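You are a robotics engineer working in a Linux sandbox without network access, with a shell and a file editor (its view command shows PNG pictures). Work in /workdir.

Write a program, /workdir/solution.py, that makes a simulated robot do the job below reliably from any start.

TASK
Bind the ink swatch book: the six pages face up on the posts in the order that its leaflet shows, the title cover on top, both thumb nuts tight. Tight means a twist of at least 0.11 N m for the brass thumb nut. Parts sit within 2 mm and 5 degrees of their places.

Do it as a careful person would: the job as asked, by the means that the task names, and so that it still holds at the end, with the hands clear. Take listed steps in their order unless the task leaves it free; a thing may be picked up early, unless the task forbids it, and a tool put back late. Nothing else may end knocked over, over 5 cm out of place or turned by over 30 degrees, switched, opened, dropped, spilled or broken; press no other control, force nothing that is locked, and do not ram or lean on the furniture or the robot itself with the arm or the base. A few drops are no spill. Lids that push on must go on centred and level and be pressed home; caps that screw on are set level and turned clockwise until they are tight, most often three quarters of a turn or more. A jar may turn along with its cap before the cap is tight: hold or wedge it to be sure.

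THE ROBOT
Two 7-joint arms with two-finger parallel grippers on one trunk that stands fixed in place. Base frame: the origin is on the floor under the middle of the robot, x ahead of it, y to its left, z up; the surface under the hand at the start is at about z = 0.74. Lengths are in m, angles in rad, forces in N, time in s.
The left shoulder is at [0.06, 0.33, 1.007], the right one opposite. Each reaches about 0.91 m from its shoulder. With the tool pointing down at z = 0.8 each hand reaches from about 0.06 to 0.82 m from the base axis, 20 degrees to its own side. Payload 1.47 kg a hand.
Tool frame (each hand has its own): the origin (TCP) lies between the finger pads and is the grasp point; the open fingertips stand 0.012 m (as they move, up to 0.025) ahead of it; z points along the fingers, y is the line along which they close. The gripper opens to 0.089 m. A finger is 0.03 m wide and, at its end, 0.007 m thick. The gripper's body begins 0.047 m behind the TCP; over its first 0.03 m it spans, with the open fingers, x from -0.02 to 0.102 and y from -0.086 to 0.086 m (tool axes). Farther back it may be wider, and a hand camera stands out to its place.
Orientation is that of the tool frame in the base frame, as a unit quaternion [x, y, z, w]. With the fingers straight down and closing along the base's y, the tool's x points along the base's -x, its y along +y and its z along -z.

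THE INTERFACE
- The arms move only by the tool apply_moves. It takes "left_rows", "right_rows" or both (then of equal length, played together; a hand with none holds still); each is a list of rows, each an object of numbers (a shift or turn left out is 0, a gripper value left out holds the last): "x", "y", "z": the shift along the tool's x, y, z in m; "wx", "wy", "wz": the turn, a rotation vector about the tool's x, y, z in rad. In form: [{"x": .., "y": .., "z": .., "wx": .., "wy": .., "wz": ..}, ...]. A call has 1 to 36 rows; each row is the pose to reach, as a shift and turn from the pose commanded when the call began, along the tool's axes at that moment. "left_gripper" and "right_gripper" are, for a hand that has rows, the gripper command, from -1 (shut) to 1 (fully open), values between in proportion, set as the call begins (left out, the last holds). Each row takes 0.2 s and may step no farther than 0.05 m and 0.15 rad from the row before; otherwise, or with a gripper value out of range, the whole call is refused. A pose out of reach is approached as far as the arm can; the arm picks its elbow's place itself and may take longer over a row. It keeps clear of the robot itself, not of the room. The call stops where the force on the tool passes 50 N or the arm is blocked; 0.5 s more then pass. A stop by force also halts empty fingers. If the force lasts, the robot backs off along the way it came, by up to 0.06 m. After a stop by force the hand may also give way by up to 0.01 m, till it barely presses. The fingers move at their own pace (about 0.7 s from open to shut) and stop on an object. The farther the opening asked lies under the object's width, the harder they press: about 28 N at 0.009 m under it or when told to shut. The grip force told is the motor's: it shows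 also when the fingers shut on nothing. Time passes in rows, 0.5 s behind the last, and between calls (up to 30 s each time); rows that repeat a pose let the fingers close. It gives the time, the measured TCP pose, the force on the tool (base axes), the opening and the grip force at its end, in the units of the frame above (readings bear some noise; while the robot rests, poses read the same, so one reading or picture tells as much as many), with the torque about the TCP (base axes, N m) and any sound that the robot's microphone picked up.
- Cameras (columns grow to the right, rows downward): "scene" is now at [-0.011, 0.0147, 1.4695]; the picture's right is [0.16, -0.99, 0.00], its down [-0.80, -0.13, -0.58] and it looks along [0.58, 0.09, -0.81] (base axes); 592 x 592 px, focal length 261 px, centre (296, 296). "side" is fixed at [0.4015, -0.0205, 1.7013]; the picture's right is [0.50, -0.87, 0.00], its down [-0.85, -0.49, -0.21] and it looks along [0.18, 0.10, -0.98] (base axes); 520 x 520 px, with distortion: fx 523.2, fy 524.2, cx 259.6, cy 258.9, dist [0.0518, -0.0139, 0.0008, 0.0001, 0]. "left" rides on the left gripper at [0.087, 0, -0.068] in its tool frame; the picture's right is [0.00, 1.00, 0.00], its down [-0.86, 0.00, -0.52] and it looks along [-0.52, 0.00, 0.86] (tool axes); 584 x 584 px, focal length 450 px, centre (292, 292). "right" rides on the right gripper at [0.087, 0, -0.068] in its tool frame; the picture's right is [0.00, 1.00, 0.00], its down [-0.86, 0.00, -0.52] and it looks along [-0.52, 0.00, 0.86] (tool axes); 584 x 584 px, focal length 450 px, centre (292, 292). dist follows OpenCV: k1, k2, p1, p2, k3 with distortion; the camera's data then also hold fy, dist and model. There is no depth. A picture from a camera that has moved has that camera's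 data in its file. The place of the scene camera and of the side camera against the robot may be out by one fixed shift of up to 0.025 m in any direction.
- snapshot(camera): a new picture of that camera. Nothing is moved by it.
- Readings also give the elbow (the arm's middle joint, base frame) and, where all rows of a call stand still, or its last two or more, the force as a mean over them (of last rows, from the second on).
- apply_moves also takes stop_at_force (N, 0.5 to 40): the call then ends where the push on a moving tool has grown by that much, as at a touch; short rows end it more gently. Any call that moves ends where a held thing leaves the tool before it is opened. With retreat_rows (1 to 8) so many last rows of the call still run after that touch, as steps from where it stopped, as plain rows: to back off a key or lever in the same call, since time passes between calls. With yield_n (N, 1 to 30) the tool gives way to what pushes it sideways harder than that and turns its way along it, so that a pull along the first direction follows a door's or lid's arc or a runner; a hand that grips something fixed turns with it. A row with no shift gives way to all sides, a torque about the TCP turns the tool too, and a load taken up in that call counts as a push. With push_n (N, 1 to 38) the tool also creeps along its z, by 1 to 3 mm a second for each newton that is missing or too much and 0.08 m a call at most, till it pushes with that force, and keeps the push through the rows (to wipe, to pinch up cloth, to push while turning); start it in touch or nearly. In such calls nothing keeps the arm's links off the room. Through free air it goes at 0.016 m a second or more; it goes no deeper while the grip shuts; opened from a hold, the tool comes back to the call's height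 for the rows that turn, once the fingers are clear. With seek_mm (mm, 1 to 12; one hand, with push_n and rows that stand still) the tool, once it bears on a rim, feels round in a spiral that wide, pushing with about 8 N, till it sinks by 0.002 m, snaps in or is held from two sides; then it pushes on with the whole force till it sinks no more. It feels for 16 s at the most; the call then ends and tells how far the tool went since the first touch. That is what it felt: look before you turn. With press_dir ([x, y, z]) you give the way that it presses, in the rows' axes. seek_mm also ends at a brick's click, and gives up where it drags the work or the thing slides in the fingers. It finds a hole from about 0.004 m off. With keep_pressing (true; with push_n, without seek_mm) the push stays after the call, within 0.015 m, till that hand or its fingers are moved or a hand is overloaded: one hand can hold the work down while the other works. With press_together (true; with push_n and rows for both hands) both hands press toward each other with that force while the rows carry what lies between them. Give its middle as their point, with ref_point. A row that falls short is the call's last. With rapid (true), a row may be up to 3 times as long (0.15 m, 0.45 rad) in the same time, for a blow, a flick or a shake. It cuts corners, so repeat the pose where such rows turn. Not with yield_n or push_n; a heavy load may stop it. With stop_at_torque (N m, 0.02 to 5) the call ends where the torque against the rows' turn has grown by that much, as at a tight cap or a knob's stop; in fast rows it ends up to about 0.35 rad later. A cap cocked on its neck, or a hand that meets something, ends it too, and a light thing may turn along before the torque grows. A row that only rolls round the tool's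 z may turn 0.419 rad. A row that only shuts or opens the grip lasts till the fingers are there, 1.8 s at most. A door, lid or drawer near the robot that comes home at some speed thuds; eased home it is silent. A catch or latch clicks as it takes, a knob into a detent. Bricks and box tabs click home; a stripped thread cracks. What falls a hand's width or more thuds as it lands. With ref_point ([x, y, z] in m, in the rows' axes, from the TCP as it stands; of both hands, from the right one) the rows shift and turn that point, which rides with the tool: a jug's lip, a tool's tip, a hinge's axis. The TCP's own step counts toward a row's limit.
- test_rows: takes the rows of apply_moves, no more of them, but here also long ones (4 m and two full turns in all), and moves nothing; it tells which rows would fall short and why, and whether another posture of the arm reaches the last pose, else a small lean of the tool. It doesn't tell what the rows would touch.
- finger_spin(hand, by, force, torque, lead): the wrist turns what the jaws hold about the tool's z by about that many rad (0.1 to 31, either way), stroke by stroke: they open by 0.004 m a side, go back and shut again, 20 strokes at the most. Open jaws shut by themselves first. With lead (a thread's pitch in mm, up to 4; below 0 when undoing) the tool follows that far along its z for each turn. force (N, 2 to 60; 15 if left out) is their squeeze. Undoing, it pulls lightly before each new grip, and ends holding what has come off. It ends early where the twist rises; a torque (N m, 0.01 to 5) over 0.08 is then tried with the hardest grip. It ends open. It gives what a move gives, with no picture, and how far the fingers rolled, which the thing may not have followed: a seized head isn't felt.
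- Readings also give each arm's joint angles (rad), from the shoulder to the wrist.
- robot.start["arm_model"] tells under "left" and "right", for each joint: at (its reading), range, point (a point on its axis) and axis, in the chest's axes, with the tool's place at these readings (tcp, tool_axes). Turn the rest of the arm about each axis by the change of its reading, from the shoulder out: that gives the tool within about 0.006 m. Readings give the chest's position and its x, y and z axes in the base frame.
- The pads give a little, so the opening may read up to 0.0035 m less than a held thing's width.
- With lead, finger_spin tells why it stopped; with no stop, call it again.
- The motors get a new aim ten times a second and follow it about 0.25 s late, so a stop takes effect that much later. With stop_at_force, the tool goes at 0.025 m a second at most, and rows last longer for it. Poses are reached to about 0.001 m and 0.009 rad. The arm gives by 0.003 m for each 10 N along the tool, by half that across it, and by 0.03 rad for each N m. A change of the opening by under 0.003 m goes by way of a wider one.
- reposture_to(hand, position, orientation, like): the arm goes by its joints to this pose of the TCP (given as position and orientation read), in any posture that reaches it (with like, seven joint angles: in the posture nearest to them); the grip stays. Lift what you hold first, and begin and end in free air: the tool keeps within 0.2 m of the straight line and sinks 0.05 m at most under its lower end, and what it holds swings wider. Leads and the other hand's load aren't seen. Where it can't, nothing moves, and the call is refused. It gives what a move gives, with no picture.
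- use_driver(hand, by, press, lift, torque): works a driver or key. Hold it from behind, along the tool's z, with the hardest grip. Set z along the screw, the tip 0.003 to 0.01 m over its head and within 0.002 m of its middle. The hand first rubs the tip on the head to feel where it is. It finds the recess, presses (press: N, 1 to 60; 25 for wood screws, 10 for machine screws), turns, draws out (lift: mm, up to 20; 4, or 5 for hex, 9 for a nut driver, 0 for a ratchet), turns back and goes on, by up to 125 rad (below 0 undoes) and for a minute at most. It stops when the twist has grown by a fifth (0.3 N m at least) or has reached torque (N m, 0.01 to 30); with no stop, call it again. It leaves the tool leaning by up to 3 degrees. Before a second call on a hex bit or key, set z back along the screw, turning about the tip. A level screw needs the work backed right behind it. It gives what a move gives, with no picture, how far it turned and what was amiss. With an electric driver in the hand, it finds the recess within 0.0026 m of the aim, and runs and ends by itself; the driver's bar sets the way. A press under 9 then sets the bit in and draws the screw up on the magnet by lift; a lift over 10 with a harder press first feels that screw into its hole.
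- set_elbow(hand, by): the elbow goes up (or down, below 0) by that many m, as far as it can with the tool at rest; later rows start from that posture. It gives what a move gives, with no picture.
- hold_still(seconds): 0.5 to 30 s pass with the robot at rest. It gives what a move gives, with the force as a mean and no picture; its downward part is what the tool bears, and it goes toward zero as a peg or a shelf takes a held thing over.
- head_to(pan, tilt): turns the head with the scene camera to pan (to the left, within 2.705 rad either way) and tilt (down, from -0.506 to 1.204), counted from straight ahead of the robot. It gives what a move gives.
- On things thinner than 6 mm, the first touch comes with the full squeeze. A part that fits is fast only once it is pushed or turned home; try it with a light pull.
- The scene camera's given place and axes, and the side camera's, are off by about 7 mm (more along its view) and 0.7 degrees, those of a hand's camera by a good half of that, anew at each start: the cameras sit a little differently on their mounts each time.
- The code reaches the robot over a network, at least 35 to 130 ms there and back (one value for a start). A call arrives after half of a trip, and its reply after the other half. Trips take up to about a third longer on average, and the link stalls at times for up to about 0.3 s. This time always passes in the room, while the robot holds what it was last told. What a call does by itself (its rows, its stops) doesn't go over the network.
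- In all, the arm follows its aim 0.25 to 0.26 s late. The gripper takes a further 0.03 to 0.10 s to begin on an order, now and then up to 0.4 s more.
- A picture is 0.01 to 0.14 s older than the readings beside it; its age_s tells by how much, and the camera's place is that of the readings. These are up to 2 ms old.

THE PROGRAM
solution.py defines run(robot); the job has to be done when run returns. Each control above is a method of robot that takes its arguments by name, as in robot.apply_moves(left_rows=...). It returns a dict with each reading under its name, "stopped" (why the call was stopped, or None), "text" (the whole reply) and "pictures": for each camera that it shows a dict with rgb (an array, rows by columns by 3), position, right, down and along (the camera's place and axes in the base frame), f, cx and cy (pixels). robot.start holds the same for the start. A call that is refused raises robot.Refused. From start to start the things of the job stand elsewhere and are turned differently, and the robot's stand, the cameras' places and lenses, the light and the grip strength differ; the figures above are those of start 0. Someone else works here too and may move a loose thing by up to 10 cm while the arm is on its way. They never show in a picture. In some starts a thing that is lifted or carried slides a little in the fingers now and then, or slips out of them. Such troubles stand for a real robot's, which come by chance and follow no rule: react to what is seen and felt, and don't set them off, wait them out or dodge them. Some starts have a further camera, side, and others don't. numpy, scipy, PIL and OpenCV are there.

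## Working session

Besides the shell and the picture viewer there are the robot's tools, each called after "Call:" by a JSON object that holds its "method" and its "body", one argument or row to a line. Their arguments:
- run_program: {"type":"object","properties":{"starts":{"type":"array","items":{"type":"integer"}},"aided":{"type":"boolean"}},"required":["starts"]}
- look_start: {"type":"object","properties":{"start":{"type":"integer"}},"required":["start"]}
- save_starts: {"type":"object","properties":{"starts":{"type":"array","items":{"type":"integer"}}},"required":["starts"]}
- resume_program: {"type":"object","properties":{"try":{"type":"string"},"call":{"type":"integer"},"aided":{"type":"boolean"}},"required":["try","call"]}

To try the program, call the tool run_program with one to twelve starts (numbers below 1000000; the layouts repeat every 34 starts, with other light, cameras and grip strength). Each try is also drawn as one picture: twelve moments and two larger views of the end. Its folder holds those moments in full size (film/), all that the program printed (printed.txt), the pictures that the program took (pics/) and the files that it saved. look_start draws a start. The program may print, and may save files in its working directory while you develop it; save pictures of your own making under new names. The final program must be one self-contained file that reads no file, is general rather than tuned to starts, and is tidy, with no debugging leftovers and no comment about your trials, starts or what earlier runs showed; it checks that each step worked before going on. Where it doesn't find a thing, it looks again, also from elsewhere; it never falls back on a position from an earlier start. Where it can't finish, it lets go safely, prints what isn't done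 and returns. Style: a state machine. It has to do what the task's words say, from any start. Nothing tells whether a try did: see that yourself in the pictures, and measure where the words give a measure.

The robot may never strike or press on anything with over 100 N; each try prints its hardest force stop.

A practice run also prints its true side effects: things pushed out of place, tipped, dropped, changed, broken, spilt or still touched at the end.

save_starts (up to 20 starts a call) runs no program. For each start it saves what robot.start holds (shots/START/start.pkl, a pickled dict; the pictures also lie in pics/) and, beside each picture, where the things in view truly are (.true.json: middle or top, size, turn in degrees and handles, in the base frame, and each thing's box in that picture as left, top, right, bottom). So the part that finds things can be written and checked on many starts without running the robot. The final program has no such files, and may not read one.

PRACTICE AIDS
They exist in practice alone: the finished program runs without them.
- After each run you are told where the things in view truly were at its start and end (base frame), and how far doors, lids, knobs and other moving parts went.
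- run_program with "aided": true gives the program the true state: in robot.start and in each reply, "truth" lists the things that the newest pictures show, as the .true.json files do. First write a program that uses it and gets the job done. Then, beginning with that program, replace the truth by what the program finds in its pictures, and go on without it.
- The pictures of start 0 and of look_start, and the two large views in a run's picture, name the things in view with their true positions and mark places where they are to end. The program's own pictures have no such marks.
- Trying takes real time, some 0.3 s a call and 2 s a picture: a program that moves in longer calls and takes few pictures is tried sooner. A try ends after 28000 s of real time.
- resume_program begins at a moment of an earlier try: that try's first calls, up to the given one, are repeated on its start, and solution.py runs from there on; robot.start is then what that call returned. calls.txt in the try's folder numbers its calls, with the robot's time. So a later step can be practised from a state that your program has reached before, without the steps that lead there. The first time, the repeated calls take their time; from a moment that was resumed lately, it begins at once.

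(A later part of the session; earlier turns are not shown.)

```bash
cd /workdir && cat src/h_binder.py
```

```text
# ---------------------------------------------------------------- the job
State = enum.Enum("State", "STAND_BY SURVEY READ_LEAFLET CALIBRATE_HAND CHOOSE "
                           "FIND_SHEET PICK_SHEET THREAD_SHEET LAY_SHEET_DOWN CHECK_SHEET PRESS_SHEET "
                           "FIND_NUT PICK_NUT LAY_NUT_DOWN SET_NUT SPIN_NUT TIGHTEN INSPECT RECOVER GIVE_UP CLEAR")
MOST_TRIES = 14                            # of one state for one part
HOVER = 0.035
SQUEEZE = 0.012                            # how much less than a thing's width the fingers are told to close to


class Binder(Worker):
    """The state machine. Each state is the method of its name, and returns the state that follows."""

    def __init__(self, robot):
        super().__init__(robot)
        self.order = None                  # the names of the sheets, from the bottom up
        self.calibrated = []
        self.tight = [False, False]
        self.job = None                    # the name of the sheet, or the index of the post, that is being worked on
        self.nut = None                    # the loose nut that is meant for that post
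        self.grip = None                   # the pose of the held thing in the tool frame
        self.width = None
        self.rest_pitch = None             # the tool's pitch at which the held nut is to be laid down
        self.posts_seen_by = None
        self.failed = []                   # tool poses of grasps that did not hold
        self.tries = collections.Counter()
        self.trouble = None

    def run(self):
        state = State.STAND_BY
        while state:
            state = self.step(state)

    def step(self, state):
        self.tries[state, self.job] += 1
        if self.tries[state, self.job] > MOST_TRIES * (3 if state in (State.CHOOSE, State.RECOVER) else 1):
            self.trouble = f"{state.name} was tried too often" + (f" (last: {self.trouble})" if self.trouble else "")
            state = State.GIVE_UP
        try:
            return getattr(self, state.name.lower())()
        except (Trouble, self.rig.robot.Refused) as trouble:
            self.trouble = str(trouble)
            return None if state is State.GIVE_UP else State.RECOVER

    # ------------------------------------------------------------ getting to know the table
    def stand_by(self):
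        for hand, spot in zip(self.rig.hands, OVERVIEW_SPOTS):
            hand.reposture(overview_pose(*spot))
        return State.SURVEY

    def survey(self):
        scene, views, covers = self.scene, [], []
        for view in self.overviews():
            views.append(view)
            sheets = self.sheets_in(view)
            scene.sheets.update(sheets)
            if sheets:
                covers += filter(None, [find_cover(view, level(view.on_level(view.centre, cover_level(sheets))), 0.75)])
            if len(views) > 1 and covers and len(scene.sheets) > len(INKS):
                break
        if not covers or len(scene.sheets) < 3:
            raise Trouble("the kit is not to be seen")
        scene.set_cover(max(covers, key=lambda cover: cover.support))
        scene.leaflet_foot = leaflet_foot(views, scene.board)
        for hand in self.hands:
            hand.parking.p[1] = scene.board.p[1] + hand.side * (BOARD_SIZE[0] / 2 + 0.05)
        for view in views:
            self.note_nuts(view)
        return State.CHOOSE

    def read_leaflet(self):
        plane = self.scene.leaflet(LEAFLET_LEAN) @ Pose([0, 0.18, 0])
        for yaw, hand in itertools.product((30, 50, 15), self.hands):
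            pose = aim(plane.place([0, 0.045, 0]), 0.58, downward(hand.side * yaw * DEG, 15 * DEG, hand.side * 30 * DEG))
            if self.scene.effort(hand, pose) < math.inf:
                self.use(hand)
                self.go(pose, MAX_OPENING)
                inks = read_leaflet(hand.look(), plane)
                if inks:
                    self.order = inks + [TITLE]
                    return State.CHOOSE
        raise Trouble("the leaflet can't be read")

    def calibrate_hand(self):
        scene = self.scene
        self.use(next(hand for hand in self.hands if hand not in self.calibrated))
        sheets = self.calibrate()
        cover = sheets and self.measure_cover(level([*scene.cover.pose.p[:2], cover_level(sheets)], scene.cover.pose.yaw), ON_A_LEVEL)
        if not cover:
            raise Trouble("the camera can't be calibrated")
        shift = scene.cover.pose.p - cover.pose.p if self.calibrated else np.zeros(3)
        if not self.calibrated:
            scene.set_cover(cover)
        self.hand.shift_frame(shift)
        for name, sheet in sheets.items():
            scene.sheets[name] = Sheet(name, sheet.pose.shifted(shift))
        self.calibrated.append(self.hand)
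        scene.place_risers()
        return State.CHOOSE

    def choose(self):
        scene, self.failed = self.scene, []
        if self.order is None:
            return State.READ_LEAFLET
        if len(self.calibrated) < len(self.hands):
            return State.CALIBRATE_HAND
        if len(scene.bound) < len(self.order):
            self.job = self.order[len(scene.bound)]
            return State.PICK_SHEET if self.job in scene.sheets else State.FIND_SHEET
        if all(self.tight):
            return State.INSPECT
        self.job = self.tight.index(False)
        return State.SPIN_NUT if scene.on_post[self.job] else State.FIND_NUT

    # ------------------------------------------------------------ the sheets
    def find_sheet(self):
        scene = self.scene
        last = scene.sheets.pop(self.job, None)
        near = (last or scene.cover).pose.p
        angles = [(180, -25), (90, -25), (270, -25)]
        for view in itertools.chain(self.looks_at(near, 0.27, angles[:1]), self.looks_at(near, 0.22, angles[1:]), self.overviews(near)):
            scene.sheets.update(self.sheets_in(view))
            if self.job in scene.sheets:
                return State.CHECK_SHEET if scene.threaded(scene.sheets[self.job]) else State.PICK_SHEET
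        raise Trouble(f"the {self.job} sheet is not to be seen")

    def pick_sheet(self):
        scene, name = self.scene, self.job
        grasp = plan_sheet_grasp(scene, scene.sheets[name], self.hands, self.failed)
        if grasp is None:
            self.trouble = f"the {name} sheet can't be grasped where it lies"
            return State.FIND_SHEET
        self.use(grasp.hand)
        hand = self.hand
        self.go(grasp.pose.raised(HOVER), grasp.opening)
        view = hand.look()
        sheet = refit_sheet(name, scene.sheets[name].pose, [view])
        if sheet is None or sheet.read_name(view) not in (name, None):
            return State.FIND_SHEET
        scene.sheets[name] = sheet
        first, grasp = grasp, plan_sheet_grasp(scene, sheet, [hand], self.failed, grasp.pose)
        if grasp is None or gap(grasp.pose, first.pose) > 0.02:
            return State.PICK_SHEET
        if not self.close_on(grasp):
            return State.FIND_SHEET
        self.grip = hand.pose.inverse() @ scene.sheets.pop(name).pose
        hand.travel(hand.pose.raised(0.03))
        self.see_held_sheet()
        return State.THREAD_SHEET

    def close_on(self, grasp):
        """Go down to a grasp and close the fingers. Returns whether they hold a thing of the right width."""
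        hand = self.hand
        hand.travel(grasp.pose.raised(HOVER / 2), opening=grasp.opening if abs(grasp.opening - hand.opening) > 0.003 else None)
        hand.lower(grasp.pose.raised(-0.003 * grasp.touch), 2.5 if grasp.touch else 4, 0.008)
        if hand.pose.p[2] < grasp.pose.p[2] + 0.004:
            hand.set_opening(grasp.width - SQUEEZE)
            if hand.holds(grasp.width):
                self.width = grasp.width
                return True
            hand.set_opening(grasp.opening)
        self.failed.append(grasp.pose)
        hand.travel(hand.pose.raised(HOVER))
        return False

    def see_held_sheet(self):
        """Take a picture and bring the grip up to date. Returns the sheet's pose."""
        view = self.hand.look()
        guesses = [view.tool @ self.grip @ level([x, 0, 0], yaw) for x in (0, -0.01, 0.01) for yaw in (0, -0.2, 0.2, -0.35, 0.35)]
        fits = (refit_sheet(self.job, guess, [view]) for guess in guesses)
        sheet = next(filter(None, fits), None) if self.hand.holds(self.width) else None
        if sheet is None:
            raise Trouble(f"the {self.job} sheet is not seen in the hand")
        self.grip = view.tool.inverse() @ sheet.pose
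        return sheet.pose

    def sheet_load(self):
        x, y, z = sheet_size(self.job)
        return self.grip.place(grid(np.linspace(-x / 2, x / 2, 5), [-y / 2, y / 2], [-z]))

    def thread_sheet(self):
        scene, hand, name = self.scene, self.hand, self.job
        holes = HOLES - UP * sheet_size(name)[2]
        posts = np.array([scene.post(0), scene.post(1)])
        aside = 0.0009 * ring(4)[self.tries[State.THREAD_SHEET, name] % 4] * (self.tries[State.THREAD_SHEET, name] % 6 > 2)
        for over in (TRAVEL_GAP, 0.003, 0.003, 0.003, 0.003):
            seat = threading_pose(scene, hand, name, self.grip, self.width)[1]
            if seat is None:
                return State.LAY_SHEET_DOWN
            above = seat.raised(scene.post_top + over - (seat @ self.grip).place(holes)[:, 2].min())
            self.go(above.shifted(aside), load=self.sheet_load())
            miss = self.see_held_sheet().place(holes) - posts - aside
            if over < TRAVEL_GAP and np.linalg.norm(miss[:, :2], axis=1).max() < 0.0008:
                break
        seat = threading_pose(scene, hand, name, self.grip, self.width)[1] or seat
        stopped = hand.lower(seat.shifted(aside), 3.5, 0.02)
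        if not hand.holds(self.width):
            raise Trouble(stopped)
        if stopped and (hand.pose @ self.grip).place(holes)[:, 2].max() > scene.post_top - 0.003:
            hand.travel(hand.pose.raised(TRAVEL_GAP))
            self.see_held_sheet()
            return State.THREAD_SHEET
        self.let_go()
        return State.CHECK_SHEET

    def let_go(self):
        """Open the fingers, note where the held thing now is, and rise."""
        hand = self.hand
        self.note_held_thing()
        hand.set_opening(self.width + SQUEEZE)
        hand.travel(hand.pose.raised(HOVER))

    def note_held_thing(self):
        """Hand the held thing back to the scene, at the place under the hand."""
        pose, self.grip = self.hand.pose @ self.grip, None
        if self.job in self.order:
            self.scene.sheets[self.job] = Sheet(self.job, pose.raised(sheet_size(self.job)[2] - self.scene.heights(pose.p)))
        else:
            self.nut = Nut(pose.raised(NUT_FOOT - self.scene.heights(pose.p)))
            self.scene.nuts.append(self.nut)

    def lay_sheet_down(self):
        pose = sheet_rest_pose(self.scene, self.hand, self.job, self.grip, self.width)
        if pose is None:
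            pose = self.hand.pose.raised(-self.scene.heights(self.hand.pose.place(self.sheet_load())).min())
        self.go(pose.raised(0.015), load=self.sheet_load())
        self.hand.lower(pose, 3)
        self.let_go()
        return State.FIND_SHEET

    def check_sheet(self):
        scene, name = self.scene, self.job
        seat = scene.seat(name)
        here = [self.hand.look()] if np.linalg.norm(self.hand.pose.p - seat.p) < 0.09 else []
        for view in itertools.chain(here, self.looks_at(seat.p, 0.17, [(90, -10), (270, -10)])):
            sheet = refit_sheet(name, seat, [view])
            if sheet:
                break
        if sheet is None or not scene.threaded(sheet):
            return State.FIND_SHEET
        scene.sheets[name] = sheet
        if (sheet.pose.place(HOLES) - seat.place(HOLES))[:, 2].max() > 0.0022 or sheet.pose.tilt > 2.5 * DEG:
            return State.PRESS_SHEET
        scene.bound.append(scene.sheets.pop(name).name)
        return State.CHOOSE

    def press_sheet(self):
        """Push a sheet that hangs on the posts down with the shut fingers, between the posts."""
        scene = self.scene
        spot = scene.seat(self.job).place(HOLES.mean(axis=0) * 0.8)
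        options = [(0.6 * rank + abs(pitch) / 20, hand, downward(scene.cover.pose.yaw + yaw * DEG, pitch * DEG))
                   for (rank, hand), yaw, pitch in itertools.product(enumerate(self.hands), (90, 270), (0, -10, -20))]

        def assess(hand, R):
            pose = Pose(spot - R[:, 2] * tip_reach(0), R)
            return scene.effort(hand, pose), (hand, pose)
        hand, pose = cheapest(options, assess)
        self.use(hand)
        self.go(pose.raised(POST_HEIGHT + 0.005), 0.0)
        hand.lower(pose.raised(-0.002), 6)
        hand.travel(pose.raised(POST_HEIGHT + 0.07))
        return State.CHECK_SHEET

    # ------------------------------------------------------------ the nuts
    def find_nut(self):
        scene = self.scene
        searches = itertools.chain(self.looks_at(self.nut.pose.p, 0.3, [(180, -25)]) if self.nut else [],
                                   self.overviews(self.nut and self.nut.pose.p))
        while True:
            for guess in sorted(scene.nuts, key=lambda nut: (nut is not self.nut, np.linalg.norm(nut.pose.p - scene.post(self.job)))):
                nut = self.measure_loose_nut(guess.pose.p)
                scene.nuts.remove(guess)
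                if nut and np.linalg.norm((nut.pose.p - scene.post(self.job))[:2]) < 0.002:
                    scene.on_post[self.job], self.nut = nut, None
                    return State.SPIN_NUT
                if nut:
                    scene.nuts.append(nut)
                    self.nut = nut
                    return State.PICK_NUT
                if guess is self.nut:
                    break
            view = next(searches, None)
            if view is None:
                raise Trouble("no loose nut is to be seen")
            self.note_nuts(view)

    def pick_nut(self):
        scene, nut = self.scene, self.nut
        grasp = plan_nut_grasp(scene, nut, self.hands, self.job, self.failed)
        if grasp is None:
            self.trouble = "a nut can't be grasped where it lies"
            return State.FIND_NUT
        self.use(grasp.hand)
        hand = self.hand
        if self.tries[State.PICK_NUT, self.job] == 1 or self.posts_seen_by is not hand:
            scene.set_cover(self.measure_cover(scene.cover.pose, (0.0003, 0.0003, 0.0001, 1e-4, 1e-4, 0.01)) or scene.cover)
            self.posts_seen_by = hand
        self.go(grasp.pose.raised(HOVER), grasp.opening)
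        seen = best_nut([nut.pose], [hand.look()], (0.005, 0.005, 0.00003, 0.002, 0.002, 0.002))
        if seen.support < 0.5:
            return State.FIND_NUT
        if not self.close_on(grasp._replace(pose=grasp.pose.shifted(seen.pose.p - nut.pose.p))):
            return State.FIND_NUT
        view = hand.look()
        held = best_nut([seen.pose], [view], (0.002, 0.002, 0.00003, 0.002, 0.002, 0.002))
        self.grip = view.tool.inverse() @ (held if held.support > 0.5 else seen).pose
        self.rest_pitch = grasp.then
        scene.nuts.remove(nut)
        hand.travel(hand.pose.raised(0.03))
        return State.SET_NUT if grasp.then is None else State.LAY_NUT_DOWN

    def see_held_nut(self):
        """Take a picture and bring the grip up to date. Returns the nut's pose."""
        view = self.hand.look()
        last = view.tool @ self.grip
        nut = best_nut([last], [view], (0.0002, 0.0002, 0.0002, 0.002, 0.002, 0.002))
        if nut.support < 0.55 or np.linalg.norm(nut.pose.p - last.p) > 0.0008:
            starts = [last.shifted(view.tool.R[:, 0] * x - UP * z) for x in (-0.003, 0, 0.003) for z in (0, 0.002, 0.004)]
            nut = best_nut(starts, [view], (0.0002, 0.0002, 0.002, 0.02, 0.02, 0.02), last)
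            self.grip = view.tool.inverse() @ nut.pose
        if nut.support < 0.4 or not self.hand.holds(self.width):
            self.grip = view.tool.inverse() @ last
            raise Trouble("the nut is not seen in the hand")
        return view.tool @ self.grip

    def nut_load(self):
        return self.grip.p + 1.1 * NUT_RADIUS * np.vstack([np.eye(3), -np.eye(3)])

    def lay_nut_down(self):
        pose = nut_rest_pose(self.scene, self.hand, self.grip, self.rest_pitch)[1]
        if pose is None:
            pose = self.hand.pose.raised(-self.scene.heights(self.hand.pose.place(self.nut_load())).min())
        self.go(pose.raised(0.015), load=self.nut_load())
        self.hand.lower(pose.raised(-0.004), 2.5, 0.012)
        self.let_go()
        return State.FIND_NUT

    def set_nut(self):
        scene, hand, index = self.scene, self.hand, self.job
        tip = scene.post(index)
        pose = nut_on_post_pose(scene, hand, index, self.grip)[1]
        if pose is None:
            return State.LAY_NUT_DOWN
        for over in (TRAVEL_GAP, 0.003, 0.003, 0.003, 0.003):
            R = swing(pose.R @ self.grip.R[:, 2], UP) @ pose.R
            pose = Pose(tip + UP * NUT_FOOT - R @ self.grip.p, R)
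            self.go(pose.raised(over), load=self.nut_load())
            miss = self.see_held_nut().place(-UP * NUT_FOOT) - tip
            if over < TRAVEL_GAP and np.linalg.norm(miss[:2]) < 0.0007:
                break

        def sunk():
            return tip[2] + NUT_FOOT - (hand.pose @ self.grip).p[2]
        hand.lower(pose.raised(-NUT_SLIDE - 0.002), 3, 0.02)
        if sunk() < 0.6 * NUT_SLIDE:
            hand.play([hand.pose] * 3, push_n=8, seek_mm=3, press_dir=(-hand.pose.R[2]).tolist())
        self.see_held_nut()
        if sunk() < 0.6 * NUT_SLIDE:
            hand.travel(hand.pose.raised(TRAVEL_GAP))
            return State.SET_NUT
        self.let_go()
        scene.nuts.remove(self.nut)
        scene.on_post[index] = Nut(Pose(tip + UP * (NUT_FOOT - NUT_SLIDE)))
        return State.SPIN_NUT

    def reach_round_nut(self):
        """Put the open fingers round the nut on the post. Returns the tool's axes, or None if no nut is there."""
        scene, index = self.scene, self.job
        plan = plan_turning(scene, self.hands, scene.on_post[index].pose.p)
        if plan is None:
            raise Trouble("a post is out of reach")
        hand, R = plan
        self.use(hand)
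        self.go(round_nut(scene.on_post[index].pose.p, R).raised(0.02), NUT_OPENING)
        self.nut, scene.on_post[index] = scene.on_post[index], self.nut_on_post(index, [hand.look()])
        if scene.on_post[index] is None:
            scene.nuts.append(self.nut)
            return None
        self.nut = None
        if hand.lower(round_nut(scene.on_post[index].pose.p, R), 4):
            raise Trouble("the fingers don't get round a nut")
        return R

    def spin_nut(self):
        """Run the nut down with the wrist alone, which needs an upright hand."""
        R, hand = self.reach_round_nut(), self.hand
        if R is None:
            return State.FIND_NUT
        if slope(-R[:, 2]) > DEG:
            return State.TIGHTEN
        stopped = hand.act("finger_spin", hand=hand.name, by=31.0, force=15, torque=NUT_TORQUE, lead=THREAD_PITCH_MM)["stopped"]
        hand.travel(hand.pose.raised(0.02))
        return State.TIGHTEN if stopped else State.SPIN_NUT

    def tighten(self):
        """Turn the nut stroke by stroke, pressing lightly, till the twist at the wrist says that it is tight."""
        R, hand = self.reach_round_nut(), self.hand
        if R is None:
            return State.FIND_NUT
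        middle = self.scene.on_post[self.job].pose.p

        def arc(start, end):
            return [round_nut(middle, R, angle) for angle in np.linspace(start, end, math.ceil(abs(end - start) / 0.13) + 1)[1:]]
        for stroke in range(6):
            if hand.play(arc(-STROKE / 2 if stroke else 0, STROKE / 2)):
                raise Trouble("the fingers don't get round a nut")
            hand.set_opening(2 * NUT_RADIUS - SQUEEZE)
            if not hand.holds(2 * NUT_RADIUS):
                raise Trouble("the fingers don't hold the nut")
            stopped = hand.play(arc(STROKE / 2, -STROKE / 2), stop_at_torque=NUT_TORQUE, push_n=3, press_dir=(-hand.pose.R[2]).tolist())
            self.tight[self.job] = bool(stopped) and self.twist() > TIGHT
            hand.set_opening(NUT_OPENING)
            if stopped:
                break
            middle = middle - UP * STROKE / (2 * math.pi) * THREAD_PITCH_MM / 1000
        hand.travel(hand.pose.raised(0.02))
        return State.CHOOSE if self.tight[self.job] else State.TIGHTEN

    def twist(self):
        """The torque with which the held nut stands against a clockwise turn, as a mean of several readings."""
        return np.mean([self.hand.act("hold_still", seconds=0.5)[f"{self.hand.name}_wrist_torque"][2] for _ in range(5)])

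    # ------------------------------------------------------------ the end
    def inspect(self):
        scene = self.scene
        views = list(self.looks_at(scene.cover.pose.raised(scene.stack).p, 0.19, [(90, 0), (180, 0), (270, 0)]))
        for index in (0, 1):
            nut = self.nut_on_post(index, views)
        return State.CLEAR

    def recover(self):
        hand = self.hand
        if self.grip is not None and hand.holds(self.width):
            hand.move(hand.pose.raised(0.02))
            return State.THREAD_SHEET if self.job in self.order else State.SET_NUT if self.rest_pitch is None else State.LAY_NUT_DOWN
        if self.grip is not None:
            self.note_held_thing()
        elif hand.read("grip_force") > 5:
            hand.set_opening(hand.opening + SQUEEZE)
        if hand.pose.p[2] < hand.parking.p[2]:
            hand.move(hand.pose.raised(0.04))
        if self.scene.cover is None:
            return State.STAND_BY
        if self.order and self.job in self.order[len(self.scene.bound):]:
            return State.FIND_SHEET
        return State.CHOOSE

    def give_up(self):
        print("Not done:", self.trouble)
        if self.grip is not None:
            self.lay_sheet_down() if self.job in self.order else self.lay_nut_down()
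        self.clear()

    def clear(self):
        for hand in self.hands:
            self.park(hand)


def run(robot):
    Binder(robot).run()
```

```bash
cd /workdir && cat src/f_plan.py src/g_work.py
```

```text
# ---------------------------------------------------------------- the scene
ELBOW_ROOM = BOARD_SIZE[0] / 2 + 0.11      # how far to the side of the board's middle a wrist or an elbow may go


class Scene:
    """Where everything is, as far as it is known."""

    def __init__(self):
        self.cover = None
        self.board = None
        self.leaflet_foot = 0.0
        self.risers = []
        self.sheets = {}                   # the loose ones, by name
        self.bound = []                    # the names of those on the posts
        self.nuts = []                     # the loose ones
        self.on_post = [None, None]        # the nut that sits on each post

    def set_cover(self, cover):
        self.cover = cover
        self.board = level(cover.pose.place([0, BOARD_OFFSET, -COVER_SIZE[2]]), cover.pose.yaw)

    def place_risers(self):
        """Put a riser under each sheet that lies level at a riser's height."""
        top = self.board.p[2] + RISER_SIZE[2]
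        self.risers = [level([*sheet.pose.p[:2], top], sheet.pose.yaw) for sheet in self.sheets.values()
                       if abs(sheet.pose.p[2] - sheet.size[2] - top) < 0.005 and sheet.pose.tilt < 5 * DEG]

    def threaded(self, sheet):
        """Whether the posts go through both holes of a sheet."""
        off = sheet.pose.place(HOLES) - [self.post(0), self.post(1)]
        return np.linalg.norm(off[:, :2], axis=1).max() < 0.0022 and off[:, 2].max() < 0

    @property
    def stack(self):
        return sum(sheet_size(name)[2] for name in self.bound)

    @property
    def post_top(self):
        return self.cover.pose.p[2] + POST_HEIGHT

    def post(self, index):
        return self.cover.pose.place(HOLES[index] + UP * POST_HEIGHT)

    def seat(self, name):
        """Where this sheet belongs if it is the next one on the stack."""
        return self.cover.pose.raised(self.stack + sheet_size(name)[2])

    def leaflet(self, lean):
        """A plane through the leaflet's foot, leaning back by that much: x to the right, y up along it."""
        return self.board @ Pose([0, self.leaflet_foot, -BOARD_SIZE[2]], turn([math.pi / 2 - lean, 0, 0]))

    def solids(self):
        """Everything that stands on the table: its owner, the middle of its top, its length and its width."""
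        yield "board", self.board, BOARD_SIZE
        yield "leaflet", self.leaflet(LEAFLET_LEAN - 5 * DEG) @ Pose([0, 0.17, 0]), (1.0, 0.34)
        yield "nest", self.cover.pose, np.add(COVER_SIZE, 2 * NEST_WALL)
        yield "stack", self.cover.pose.raised(self.stack), sheet_size(self.bound[-1]) if self.bound else COVER_SIZE
        for riser in self.risers:
            yield "riser", riser, RISER_SIZE
        for sheet in self.sheets.values():
            yield sheet.name, sheet.pose, sheet.size
        for index, nut in enumerate(self.on_post):
            yield index, level(self.post(index)), (2 * POST_RADIUS,) * 2
            if nut:
                yield index, level(nut.pose.p + UP * NUT_DISC / 2), (2 * NUT_RADIUS,) * 2
        for nut in self.nuts:
            yield nut, level(nut.pose.p + UP * NUT_RADIUS), (2.2 * NUT_RADIUS,) * 2

    def heights(self, points, without=None):
        """How far each point is above what lies under it."""
        heights = points[..., 2] - self.board.p[2] + BOARD_SIZE[2]
        for owner, top, size in self.solids():
            if owner != without:
                local = top.local(points)
                over = (np.abs(local[..., 0]) < size[0] / 2 + 0.001) & (np.abs(local[..., 1]) < size[1] / 2 + 0.001)
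                heights = np.where(over, np.minimum(heights, local[..., 2]), heights)
        return heights

    def room(self, pose, openings, without=None):
        """How far a hand could sink from this pose before it meets something; its body keeps a margin."""
        fingers = np.vstack([finger_points(opening) for opening in openings])
        heights = self.heights(pose.place(np.vstack([fingers, BODY_POINTS])), without)
        return min(heights[:len(fingers)].min(), heights[len(fingers):].min() - 0.006)

    def effort(self, hand, pose):
        """How hard it is for the arm to take this pose: infinite if it can't, or if it would stick out past the work."""
        wrist = self.board.local(pose.p - hand.kinematics.wrist_back * pose.R[:, 2])
        joints = hand.kinematics.solve(pose) if abs(wrist[0]) < ELBOW_ROOM else None
        if joints is None:
            return math.inf
        shoulder, elbow = np.abs(self.board.local(hand.kinematics.forward(joints)[1][[0, 3]])[:, 0])
        lean_back = max(0.0, -joints[1])
        if elbow + 0.2 * lean_back > max(shoulder, ELBOW_ROOM):
            return math.inf
        other = hand.other.parking
        if min(np.linalg.norm((point - other.p)[:2]) for point in (pose.p, self.board.place(wrist))) < 0.22:
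            return math.inf
        return hand.kinematics.strain(joints) + 2 * lean_back

    def free_spots(self, radius):
        """Level places with nothing else within the radius."""
        spots = self.board.place(grid(np.arange(-0.3, 0.301, 0.03), np.arange(-0.26, 0.1, 0.02), [0]))
        around = np.vstack([np.zeros(3), *(radius * part * ring(16) for part in (0.35, 0.7, 1))])
        heights = self.heights(spots[:, None] + around)
        flat = np.ptp(heights, axis=1) < 0.0005
        return spots[flat] - np.outer(heights[flat, 0], UP)


# ---------------------------------------------------------------- choosing grasps
GRIP_DEPTH = 0.0065                        # how far the fingertips reach below a sheet where there is room
FINGER_GAP = 0.0012                        # the least room left under the fingertips
SPIN_DEPTH = 0.0048                        # how far they reach below the middle of a nut that they turn
STROKE = 2.1                               # how far they turn it with one grip
TRAVEL_GAP = 0.012
NUT_OPENING = 2 * NUT_RADIUS + 0.010
Grasp = collections.namedtuple("Grasp", "hand pose width opening touch then")


def cheapest(options, assess):
    """Of (cost, ...) options the result with the least cost in all; assess gives an option's further cost and result."""
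    best, result = math.inf, None
    for cost, *option in sorted(options, key=lambda option: option[0]):
        if cost >= best:
            break
        further, outcome = assess(*option)
        if cost + further < best:
            best, result = cost + further, outcome
    return result


def pad_middle(pitch, height, opening):
    """The middle of the line in which a level plane, this high over the finger's lowest point, cuts its pad."""
    tip, x = tip_reach(opening), np.linspace(-FINGER_WIDTH / 2, FINGER_WIDTH / 2, 31)
    z = tip + (FINGER_WIDTH / 2 * abs(math.sin(pitch)) - x * math.sin(pitch) - height) / math.cos(pitch)
    return np.array([x[z <= tip].mean(), 0, z[z <= tip].mean()])


def threading_pose(scene, hand, name, grip, width):
    """The tool pose in which to let go of a sheet held as grip (its pose in the tool frame), and its cost."""
    best = math.inf, None
    for lean in (0, -4, 4, -8, 8):
        hinge = Pose(HOLES.mean(axis=0))
        pose = scene.seat(name) @ hinge @ Pose(np.zeros(3), turn([lean * DEG, 0, 0])) @ hinge.inverse() @ grip.inverse()
        lift = max(0.0008 + 0.045 * abs(math.sin(lean * DEG)), FINGER_GAP - scene.room(pose, (width, width + 0.012)))
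        if POST_HEIGHT - scene.stack - lift > 0.003:
            cost = scene.effort(hand, pose.raised(lift)) + 0.25 * abs(lean)
            best = min(best, (cost, pose.raised(lift)), key=lambda item: item[0])
        if best[0] < 1:
            break
    return best


def plan_sheet_grasp(scene, sheet, hands, failed=(), near=None):
    """A grasp across the sheet from which it can go onto the posts, or else at least be moved (then is None)."""
    pose = sheet.pose if sheet.pose.tilt > 2.5 * DEG else level(sheet.pose.p, sheet.pose.yaw)
    sag = abs(pose.R[2, 1])
    unrolled = swing(pose.R[:, 1], unit(np.cross(UP, pose.R[:, 0]))) @ pose.R
    frames = [pose] + [Pose(pose.p - UP * sag * sheet.size[1] / 2, unrolled)] * int(sag > 0.04)

    def assess(hand, frame, side, pitch, skew, shift, play):
        R = downward(side + skew, pitch)
        if near and np.linalg.norm(turn_vector(near.R.T @ frame.R @ R)) > 0.1:
            return math.inf, None
        width = sheet.size[1] * (frame.R[:, 1] @ pose.R[:, 1])
        opening = width / math.cos(skew) + FINGER_WIDTH * abs(math.tan(skew)) + 2 * play
        middle = pad_middle(pitch, GRIP_DEPTH + sheet.size[2] / 2, width)
        tool = frame @ Pose(np.array([shift, 0, -sheet.size[2] / 2]) - R @ middle, R)
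        room = scene.room(tool, (width, opening), sheet.name)
        depth = GRIP_DEPTH + min(0, room - FINGER_GAP)
        touch = depth < 0.0008
        if depth < -0.002:
            return math.inf, None
        tool = tool.raised(-room if touch else GRIP_DEPTH - depth)
        cost = scene.effort(hand, tool) + 1 - depth / GRIP_DEPTH + touch * (0.7 + 3 * abs(pitch))
        if cost == math.inf:
            return cost, None
        cost += sum(np.linalg.norm(tool.p - other.p) < 0.012 for other in failed)
        further, then = max((threading_pose(scene, hand, sheet.name, tool.inverse() @ pose @ level([0, 0, 0], squared), width)
                             for squared in {0.0, skew}), key=lambda item: item[0])
        return cost + min(further, 4), Grasp(hand, tool, width, opening, touch, then)

    options = [(0.012 * abs(pitch) * (1 + (pitch > 0)) + 0.1 * abs(skew) + 14 * abs(shift) + 0.3 * (play < 0.005),
                hand, frame, side, pitch * DEG, skew * DEG, shift, play)
               for hand, frame, side, pitch, skew, shift, play in itertools.product(
                   hands, frames, (0, math.pi), (0, -10, -20, -30, -40, 10, 20), (0, -8, 8, -16, 16, -22, 22),
                   (0, -0.012, 0.012, -0.024, 0.024, -0.034, 0.034, -0.043, 0.043), (0.006, 0.003))]
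    return cheapest(options, assess)


def nut_height(tilt):
    """How high the middle of a nut's disc is when it touches a level surface at this tilt."""
    down, out = math.cos(tilt), math.sin(tilt)
    return max(NUT_FOOT * down + NUT_SOLIDS[1][0] * out, NUT_DISC / 2 * abs(down) + NUT_RADIUS * out)


def nut_on_post_pose(scene, hand, index, grip):
    """The tool pose that has a nut held as grip upright on a post's tip, and its cost."""
    pitch = math.atan2(-grip.R[0, 2], -grip.R[2, 2])
    best = math.inf, None
    for yaw in np.arange(0, 360, 15) * DEG:
        R = downward(yaw, pitch)
        R = swing(R @ grip.R[:, 2], UP) @ R
        pose = Pose(scene.post(index) + UP * NUT_FOOT - R @ grip.p, R)
        if scene.room(pose.raised(-NUT_SLIDE), (2 * NUT_RADIUS, NUT_OPENING), index) > FINGER_GAP:
            cost = scene.effort(hand, pose) + 0.08 * np.linalg.norm(turn_vector(hand.pose.R.T @ R))
            best = min(best, (cost, pose), key=lambda item: item[0])
    return best


def nut_rest_pose(scene, hand, grip, pitch):
    """The tool pose of that pitch that sets a nut held as grip down on a free spot, and its cost."""
    def assess(spot, R):
        pose = Pose(spot + UP * nut_height(slope(R @ grip.R[:, 2])) - R @ grip.p, R)
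        lack = 0.0005 - scene.room(pose, (2 * NUT_RADIUS, NUT_OPENING))
        if lack > 0.002:
            return math.inf, None
        pose = pose.raised(max(lack, 0))
        cost = scene.effort(hand, pose)
        return cost, (cost, pose)

    easy = hand.kinematics.shoulder[:2] * [1, 0.5] + [0.46, 0]
    spots = sorted(scene.free_spots(0.04), key=lambda spot: np.linalg.norm(spot[:2] - easy))[:60:5]
    options = [(2 * np.linalg.norm(spot[:2] - easy), spot, downward(yaw * DEG, pitch))
               for spot in spots for yaw in range(0, 360, 30)]
    return cheapest(options, assess) or (math.inf, None)


def plan_nut_grasp(scene, nut, hands, index, failed=(), near=None):
    """A grasp on the rim. If the nut can't go onto the post from it, then is the pitch at which to set it down:
    near enough to upright to settle so, or else on its rim."""
    tilt = slope(nut.axis)
    axis = UP if tilt < 9 * DEG else -UP if tilt > 171 * DEG else nut.axis
    yaws = np.arange(0, 360, 15) * DEG if abs(axis[2]) == 1 else math.atan2(axis[1], axis[0]) + np.array([0, math.pi])
    tip = tip_reach(2 * NUT_RADIUS)
    rests, posts = {}, {}

    def outcomes(held, x, depth):
        """The ways to go on with the nut's axis as held, by their costs: None for the post, or a pitch."""
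        upright = math.atan2(-held[0], -held[2])

        def hang(pitch):
            return FINGER_WIDTH / 2 * abs(math.sin(pitch)) - x * math.sin(pitch) + depth * math.cos(pitch)
        if -50 * DEG < upright < 22 * DEG and hang(upright) < NUT_FOOT + 0.003:
            yield 0.5 * abs(upright), None
        for pitch in np.arange(-70, 31, 5) * DEG:
            left = slope(downward(0, pitch) @ held)
            if hang(pitch) < nut_height(left) - 0.0005:
                if left < 27 * DEG:
                    yield 2 + 0.5 * abs(pitch) + 2 * left, pitch
                elif tilt > 115 * DEG and 55 * DEG < left < 106 * DEG:
                    yield 2 + 0.5 * abs(pitch) + 3 * max(0, left - math.pi / 2), pitch

    def assess(hand, R, point, then):
        tool = Pose(nut.pose.p - R @ point, R)
        if scene.room(tool, (2 * NUT_RADIUS, NUT_OPENING), nut) < 0.0009:
            return math.inf, None
        cost = scene.effort(hand, tool) + 0.05 * np.linalg.norm(turn_vector(hand.pose.R.T @ R))
        if cost == math.inf:
            return cost, None
        cost += 0.5 * sum(np.linalg.norm(turn_vector(other.R.T @ R)) < 0.4 for other in failed)
        grip = Pose(point, R.T @ upright_along(axis))
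        key = hand, round(math.atan2(grip.R[0, 2], grip.R[2, 2]), 2) if then is None else then
        if then is None and key not in posts:
            posts[key] = nut_on_post_pose(scene, hand, index, grip)[0]
        if then is not None and key not in rests:
            rests[key] = nut_rest_pose(scene, hand, grip, then)[0]
        return cost + (posts if then is None else rests)[key], Grasp(hand, tool, 2 * NUT_RADIUS, NUT_OPENING, False, then)

    options, ways = [], {}
    for yaw, pitch in itertools.product(yaws, np.arange(-70, 31, 5) * DEG):
        R = downward(yaw, pitch)
        if near and np.linalg.norm(turn_vector(near.R.T @ R)) > 0.15:
            continue
        held = R.T @ axis
        key = round(math.atan2(held[0], held[2]), 2)
        if key not in ways:
            ways[key] = []
            for x, depth in itertools.product((0, -4, 4, -7, 7, -10, 10, -12, 12, -13), (1.5, 2, 3, 4, 5, 6, 8)):
                point = np.array([x / 1000, 0, tip - depth / 1000])
                line = point + np.outer(np.linspace(-0.005, 0.005, 11), held)
                inset = np.minimum(FINGER_WIDTH / 2 - np.abs(line[:, 0]), tip - line[:, 2])
                hold = np.clip(inset / 0.002 + 0.5, 0, 1).mean()
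                onward = sorted(outcomes(held, x / 1000, depth / 1000), key=lambda way: way[0])
                ways[key] += [(cost + 3 * (1 - hold) + 0.01 * abs(x) + 0.08 * max(0, abs(x) - 8) + 0.1 * max(0, 4 - depth), point, then)
                              for cost, then in onward[:2] if hold > 0.6]
        options += [(cost + 0.5 * abs(pitch), hand, R, point, then) for cost, point, then in ways[key] for hand in hands]
    return cheapest(options, assess)


def round_nut(middle, R, angle=0.0):
    """The tool pose with these axes, swung about the vertical by the angle, that has the fingers round an upright nut."""
    depth = SPIN_DEPTH - FINGER_WIDTH / 2 * abs(R[2, 0])
    R = turn(UP * angle) @ R
    return Pose(middle - R[:, 2] * (tip_reach(2 * NUT_RADIUS) - depth), R)


def plan_turning(scene, hands, middle):
    """A hand and its axes in the middle of a stroke that turns a nut: upright if an arm gets there so. Else None."""
    def assess(hand, lean):
        R = downward(hand.kinematics.azimuth(Pose(middle, downward(0))) + math.pi, -lean)
        return max(scene.effort(hand, round_nut(middle, R, angle)) for angle in (-STROKE / 2, 0, STROKE / 2)), (hand, R)

    return cheapest([(0.5 * rank + (lean > 0) + 0.05 * lean, hand, lean * DEG)
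                     for (rank, hand), lean in itertools.product(enumerate(hands), (0, 6, 9, 12, 15))], assess)


def sheet_rest_pose(scene, hand, name, grip, width):
    """The tool pose in which to lay a sheet held as grip on an empty riser, or else on a free spot; None if there is none."""
    size = sheet_size(name)
    underside = grid(np.linspace(-0.55, 0.55, 9) * size[0], np.linspace(-0.55, 0.55, 5) * size[1], [-size[2]])

    def assess(place):
        pose = place @ grip.inverse()
        if scene.heights(place.place(underside)).min() < -0.001:
            return math.inf, None
        lift = max(0.001, FINGER_GAP - scene.room(pose, (width, width + 0.012)))
        return scene.effort(hand, pose.raised(lift)) + 100 * lift, pose.raised(lift)

    places = [(0, riser) for riser in scene.risers] + [(1, level(spot, scene.board.yaw)) for spot in scene.free_spots(0.065)[::3]]
    return cheapest([(cost + 2 * np.linalg.norm(place.p - scene.cover.pose.p), place @ level(UP * size[2], yaw))
                     for cost, place in places for yaw in (0, math.pi)], assess)


def viewpoint(scene, hands, target, distance, yaw, pitch):
    """A hand and a tool pose, near this yaw and pitch, whose camera looks at the target; None if there is none."""
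    def assess(hand, pose):
        if scene.room(pose, (MAX_OPENING, hand.opening)) < 0.012:
            return math.inf, None
        return scene.effort(hand, pose), (hand, pose)

    return cheapest([(0.6 * rank + 0.02 * abs(more_yaw) + 0.03 * abs(more_pitch) + 0.03 * abs(roll), hand,
                      aim(target, distance, downward(yaw + more_yaw * DEG, pitch + more_pitch * DEG, roll * DEG)))
                     for (rank, hand), more_yaw, more_pitch, roll in itertools.product(
                         enumerate(hands), (0, 20, -20, 40, -40), (0, -15, 15, -30), (0, 15, -15, 30, -30))], assess)


def route(scene, hand, goal, openings, load):
    """Corners of a way to the goal that passes over everything, also with a load (points in the tool frame)."""
    start = hand.pose
    if np.linalg.norm(goal.p[:2] - start.p[:2]) < 0.008 and np.linalg.norm(turn_vector(start.R.T @ goal.R)) < 0.1:
        return [goal]
    points = np.vstack([finger_points(opening) for opening in openings] + [BODY_POINTS, load])
    hang = max(-(points @ pose.R[2]).min() for pose in [start] + hand.between(start, goal, 1.0))
    height = scene.post_top + NUT_FOOT * any(scene.on_post) + TRAVEL_GAP + hang
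    best = -math.inf, None
    for back, higher in itertools.product((0, 0.05, 0.1, 0.15), (0, 0.04)):
        corners = [Pose([*pose.p[:2], max(pose.p[2], height + higher)], pose.R) for pose in (start, goal)]
        if back:
            corners[1:1] = [corner.shifted(-back * scene.board.R[:, 1]) for corner in corners]
        poses = [pose for a, b in zip(corners, corners[1:]) for pose in hand.between(a, b, 0.03)]
        room = min(scene.heights(pose.place(points)).min() for pose in poses)
        best = max(best, (room, corners), key=lambda item: item[0])
        if room > 0.8 * TRAVEL_GAP:
            break
    corners = best[1] + [goal]
    return [b for a, b in zip([start] + corners, corners) if gap(a, b) > 0.002] or [goal]


# ---------------------------------------------------------------- getting about and looking
OVERVIEW_SPOTS = ((0.6, 0.2), (0.6, -0.2), (0.6, 0.0), (0.72, 0.3), (0.72, -0.3), (0.5, 0.3), (0.5, -0.3), (0.5, 0.0))
CALIBRATION_VIEWS = ((90, 0, 0), (90, -28, 2), (180, -15, 1), (270, 0, 2), (270, -28, 0))       # yaw, pitch, which page
NO_LOAD = np.zeros((0, 3))


def overview_pose(x, y):
    """The tool pose for a picture of this spot from high above, with the wrist well ahead of the shoulder."""
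    return aim(np.array([x, y, TABLE_GUESS]), 0.47, downward(math.pi, np.interp(x, [0.5, 0.6, 0.72], [-8, -18, -33]) * DEG))


class Worker:
    """Takes the hands about over the table and keeps the scene up to date from their pictures."""

    def __init__(self, robot):
        self.rig = Rig(robot)
        self.scene = Scene()
        self.hand = self.rig.hands[0]

    @property
    def hands(self):
        return [self.hand, self.hand.other]

    def go(self, goal, opening=None, load=NO_LOAD):
        """Take the working hand to a pose."""
        openings = (round(self.hand.opening, 3), round(self.hand.opening if opening is None else opening, 3))
        corners = route(self.scene, self.hand, goal, openings, load) if self.scene.cover else [goal]
        if opening is not None and len(corners) > 1 and self.hand.pose.p[2] < corners[0].p[2] - 0.01:
            self.hand.travel(corners.pop(0))
        self.hand.travel(*corners, opening=opening)

    def park(self, hand):
        if gap(hand.pose, hand.parking) > 0.02:
            self.hand = hand
            self.go(hand.parking)

    def use(self, hand):
        """Make this hand the working one, with the other out of its way."""
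        self.park(hand.other)
        self.hand = hand

    def look_at(self, target, distance, yaw, pitch=0.0, hands=None):
        """A picture of a place, from about that yaw and pitch of the tool; None if no hand gets there."""
        found = viewpoint(self.scene, hands or self.hands, target, distance, yaw, pitch)
        if found is None:
            return None
        self.use(found[0])
        self.go(found[1], MAX_OPENING)
        return self.hand.look()

    def looks_at(self, target, distance, angles, hands=None):
        """Pictures of a place, taken one by one as they are asked for; angles are yaws and pitches in degrees."""
        for yaw, pitch in angles:
            view = self.look_at(target, distance, yaw * DEG, pitch * DEG, hands)
            if view:
                yield view

    def overviews(self, near=None):
        """Pictures from high over the table, taken one by one as they are asked for."""
        for x, y in sorted(OVERVIEW_SPOTS, key=lambda spot: 0 if near is None else np.linalg.norm(near[:2] - spot) + abs(spot[0] - 0.6)):
            hand, pose = min(self.hands, key=lambda hand: abs(hand.parking.p[1] - y)), overview_pose(x, y)
            if gap(hand.pose, pose) < 0.01:
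                yield hand.look()
            elif self.scene.cover is None or self.scene.effort(hand, pose) < math.inf:
                self.use(hand)
                self.go(pose, MAX_OPENING)
                yield hand.look()

    def sheets_in(self, view):
        z = self.scene.board.p[2] + RISER_SIZE[2] if self.scene.cover else TABLE_GUESS + BOARD_SIZE[2] + RISER_SIZE[2]
        middle = view.on_level(view.centre, z)
        sheets = find_sheets(view, level(middle), 1.6 * np.linalg.norm(middle - view.camera.p))
        return {name: sheet for name, sheet in sheets.items() if name not in self.scene.bound and abs(sheet.pose.p[2] - z) < 0.045}

    def note_nuts(self, view):
        """Add to the scene what looks like a loose nut in a picture from above."""
        scene = self.scene
        for spot in brass_spots(view, scene.board.p[2] + NUT_DISC / 2):
            known = [nut.pose.p for nut in scene.nuts] + [view.on_level(view.pixels(scene.post(k)), spot[2]) for k in (0, 1)]
            x, y, _ = scene.board.local(spot)
            if y < scene.leaflet_foot and abs(x) < BOARD_SIZE[0] / 2 + 0.2 and min(np.linalg.norm((spot - p)[:2]) for p in known) > 0.02:
                scene.nuts.append(Nut(Pose(spot)))

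    def calibrate(self):
        """Fit the working hand's camera mount to pictures of the pages nearest to it. Returns them, or None."""
        hand = self.hand
        pages = sorted((sheet for sheet in self.scene.sheets.values() if sheet.name != TITLE),
                       key=lambda sheet: -sheet.pose.p[1] * hand.side)[:3]
        pages.sort(key=lambda sheet: sheet.pose.p[1])
        views = [view for yaw, pitch, k in CALIBRATION_VIEWS
                 for view in self.looks_at(pages[k % len(pages)].pose.p, 0.22, [(yaw, pitch)], [hand])]
        sheets, matches = {}, []
        for view in reversed(views):
            for name, seen in self.sheets_in(view).items():
                sheet = sheets.setdefault(name, Sheet(name, seen.pose))
                if gap(seen.pose, sheet.pose) < 0.025:
                    matches.append(Match(seen, view, 2))
                    matches[-1].part = sheet
        if len({match.view for match in matches}) < 4:
            return None
        before, parts = hand.mount_error, list(sheets.values())
        adjust(parts, matches, (40, 20, 10, 5, 3, 2, 1), hand)
        for part in parts:
            if part.pose.tilt < 3 * DEG:
                part.anchor, part.slack = level(part.pose.p, part.pose.yaw), np.array(ON_A_LEVEL)
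        for reach in (3, 2, 2):
            matches = [Match(match.part, match.view, reach) for match in matches]
            adjust(parts, matches, (reach, 0.5 * reach, 0.3 * reach), hand)
        if np.median([part.support for part in parts]) < 0.8 or gap(hand.mount_error, Pose(np.zeros(3))) > 0.02:
            hand.mount_error = before
            return None
        return sheets

    def measure_cover(self, guess, slack):
        """The back cover and its posts as close pictures of the working hand show them near a guessed pose, or None."""
        scene, views = self.scene, []
        away = 180 + 90 * self.hand.side
        for view in self.looks_at(guess.raised(scene.stack).p, 0.19, [(away, 0), (180, -5), (-away, 0), (away, -25)], [self.hand]):
            views.append(view)
            if len(views) > 1:
                first = None if scene.stack else find_cover(views[0], guess, 0.2) or find_cover(view, guess, 0.2)
                cover = PostCover(first.pose if first else guess, slack, scene.stack, [nut is None for nut in scene.on_post])
                fit([cover], views, (5, 3, 2, 2))
                if cover.support > 0.65:
                    return cover
        return None

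    def measure_loose_nut(self, near):
        """The nut near a place, with its pose settled on what it lies on where it is flat; None if there is none."""
        views, nut = [], None
        for view in self.looks_at(near, 0.17, [(60, 0), (180, 0), (300, 0), (120, -25), (240, -25)]):
            spots = brass_spots(view, near[2])
            if not views and not any(np.linalg.norm(spot - near) < 0.03 for spot in spots):
                return None
            views.append(view)
            nut = measure_nut(views, near) if len(views) > 2 else None
            if nut:
                break
        if nut and abs(nut.axis[2]) > math.cos(9 * DEG):
            up = UP * np.sign(nut.axis[2])
            excess = self.scene.heights(nut.pose.p) - nut_height(slope(up))
            nut.pose = Pose(nut.pose.p - UP * excess * (abs(excess) < 0.0015), upright_along(up))
        return nut

    def nut_on_post(self, index, views):
        """The nut that these pictures show on a post, at whatever height, or None."""
        tip = self.scene.post(index)
        lowest = self.scene.stack - POST_HEIGHT + NUT_FOOT
        nut = best_nut([Pose(tip + UP * z) for z in np.arange(lowest, NUT_FOOT + 0.001, 0.002)], views,
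                       (0.0006, 0.0006, 0.02, 0.01, 0.01, 0.01), Pose(tip))
        return nut if nut.support > 0.45 else None
```

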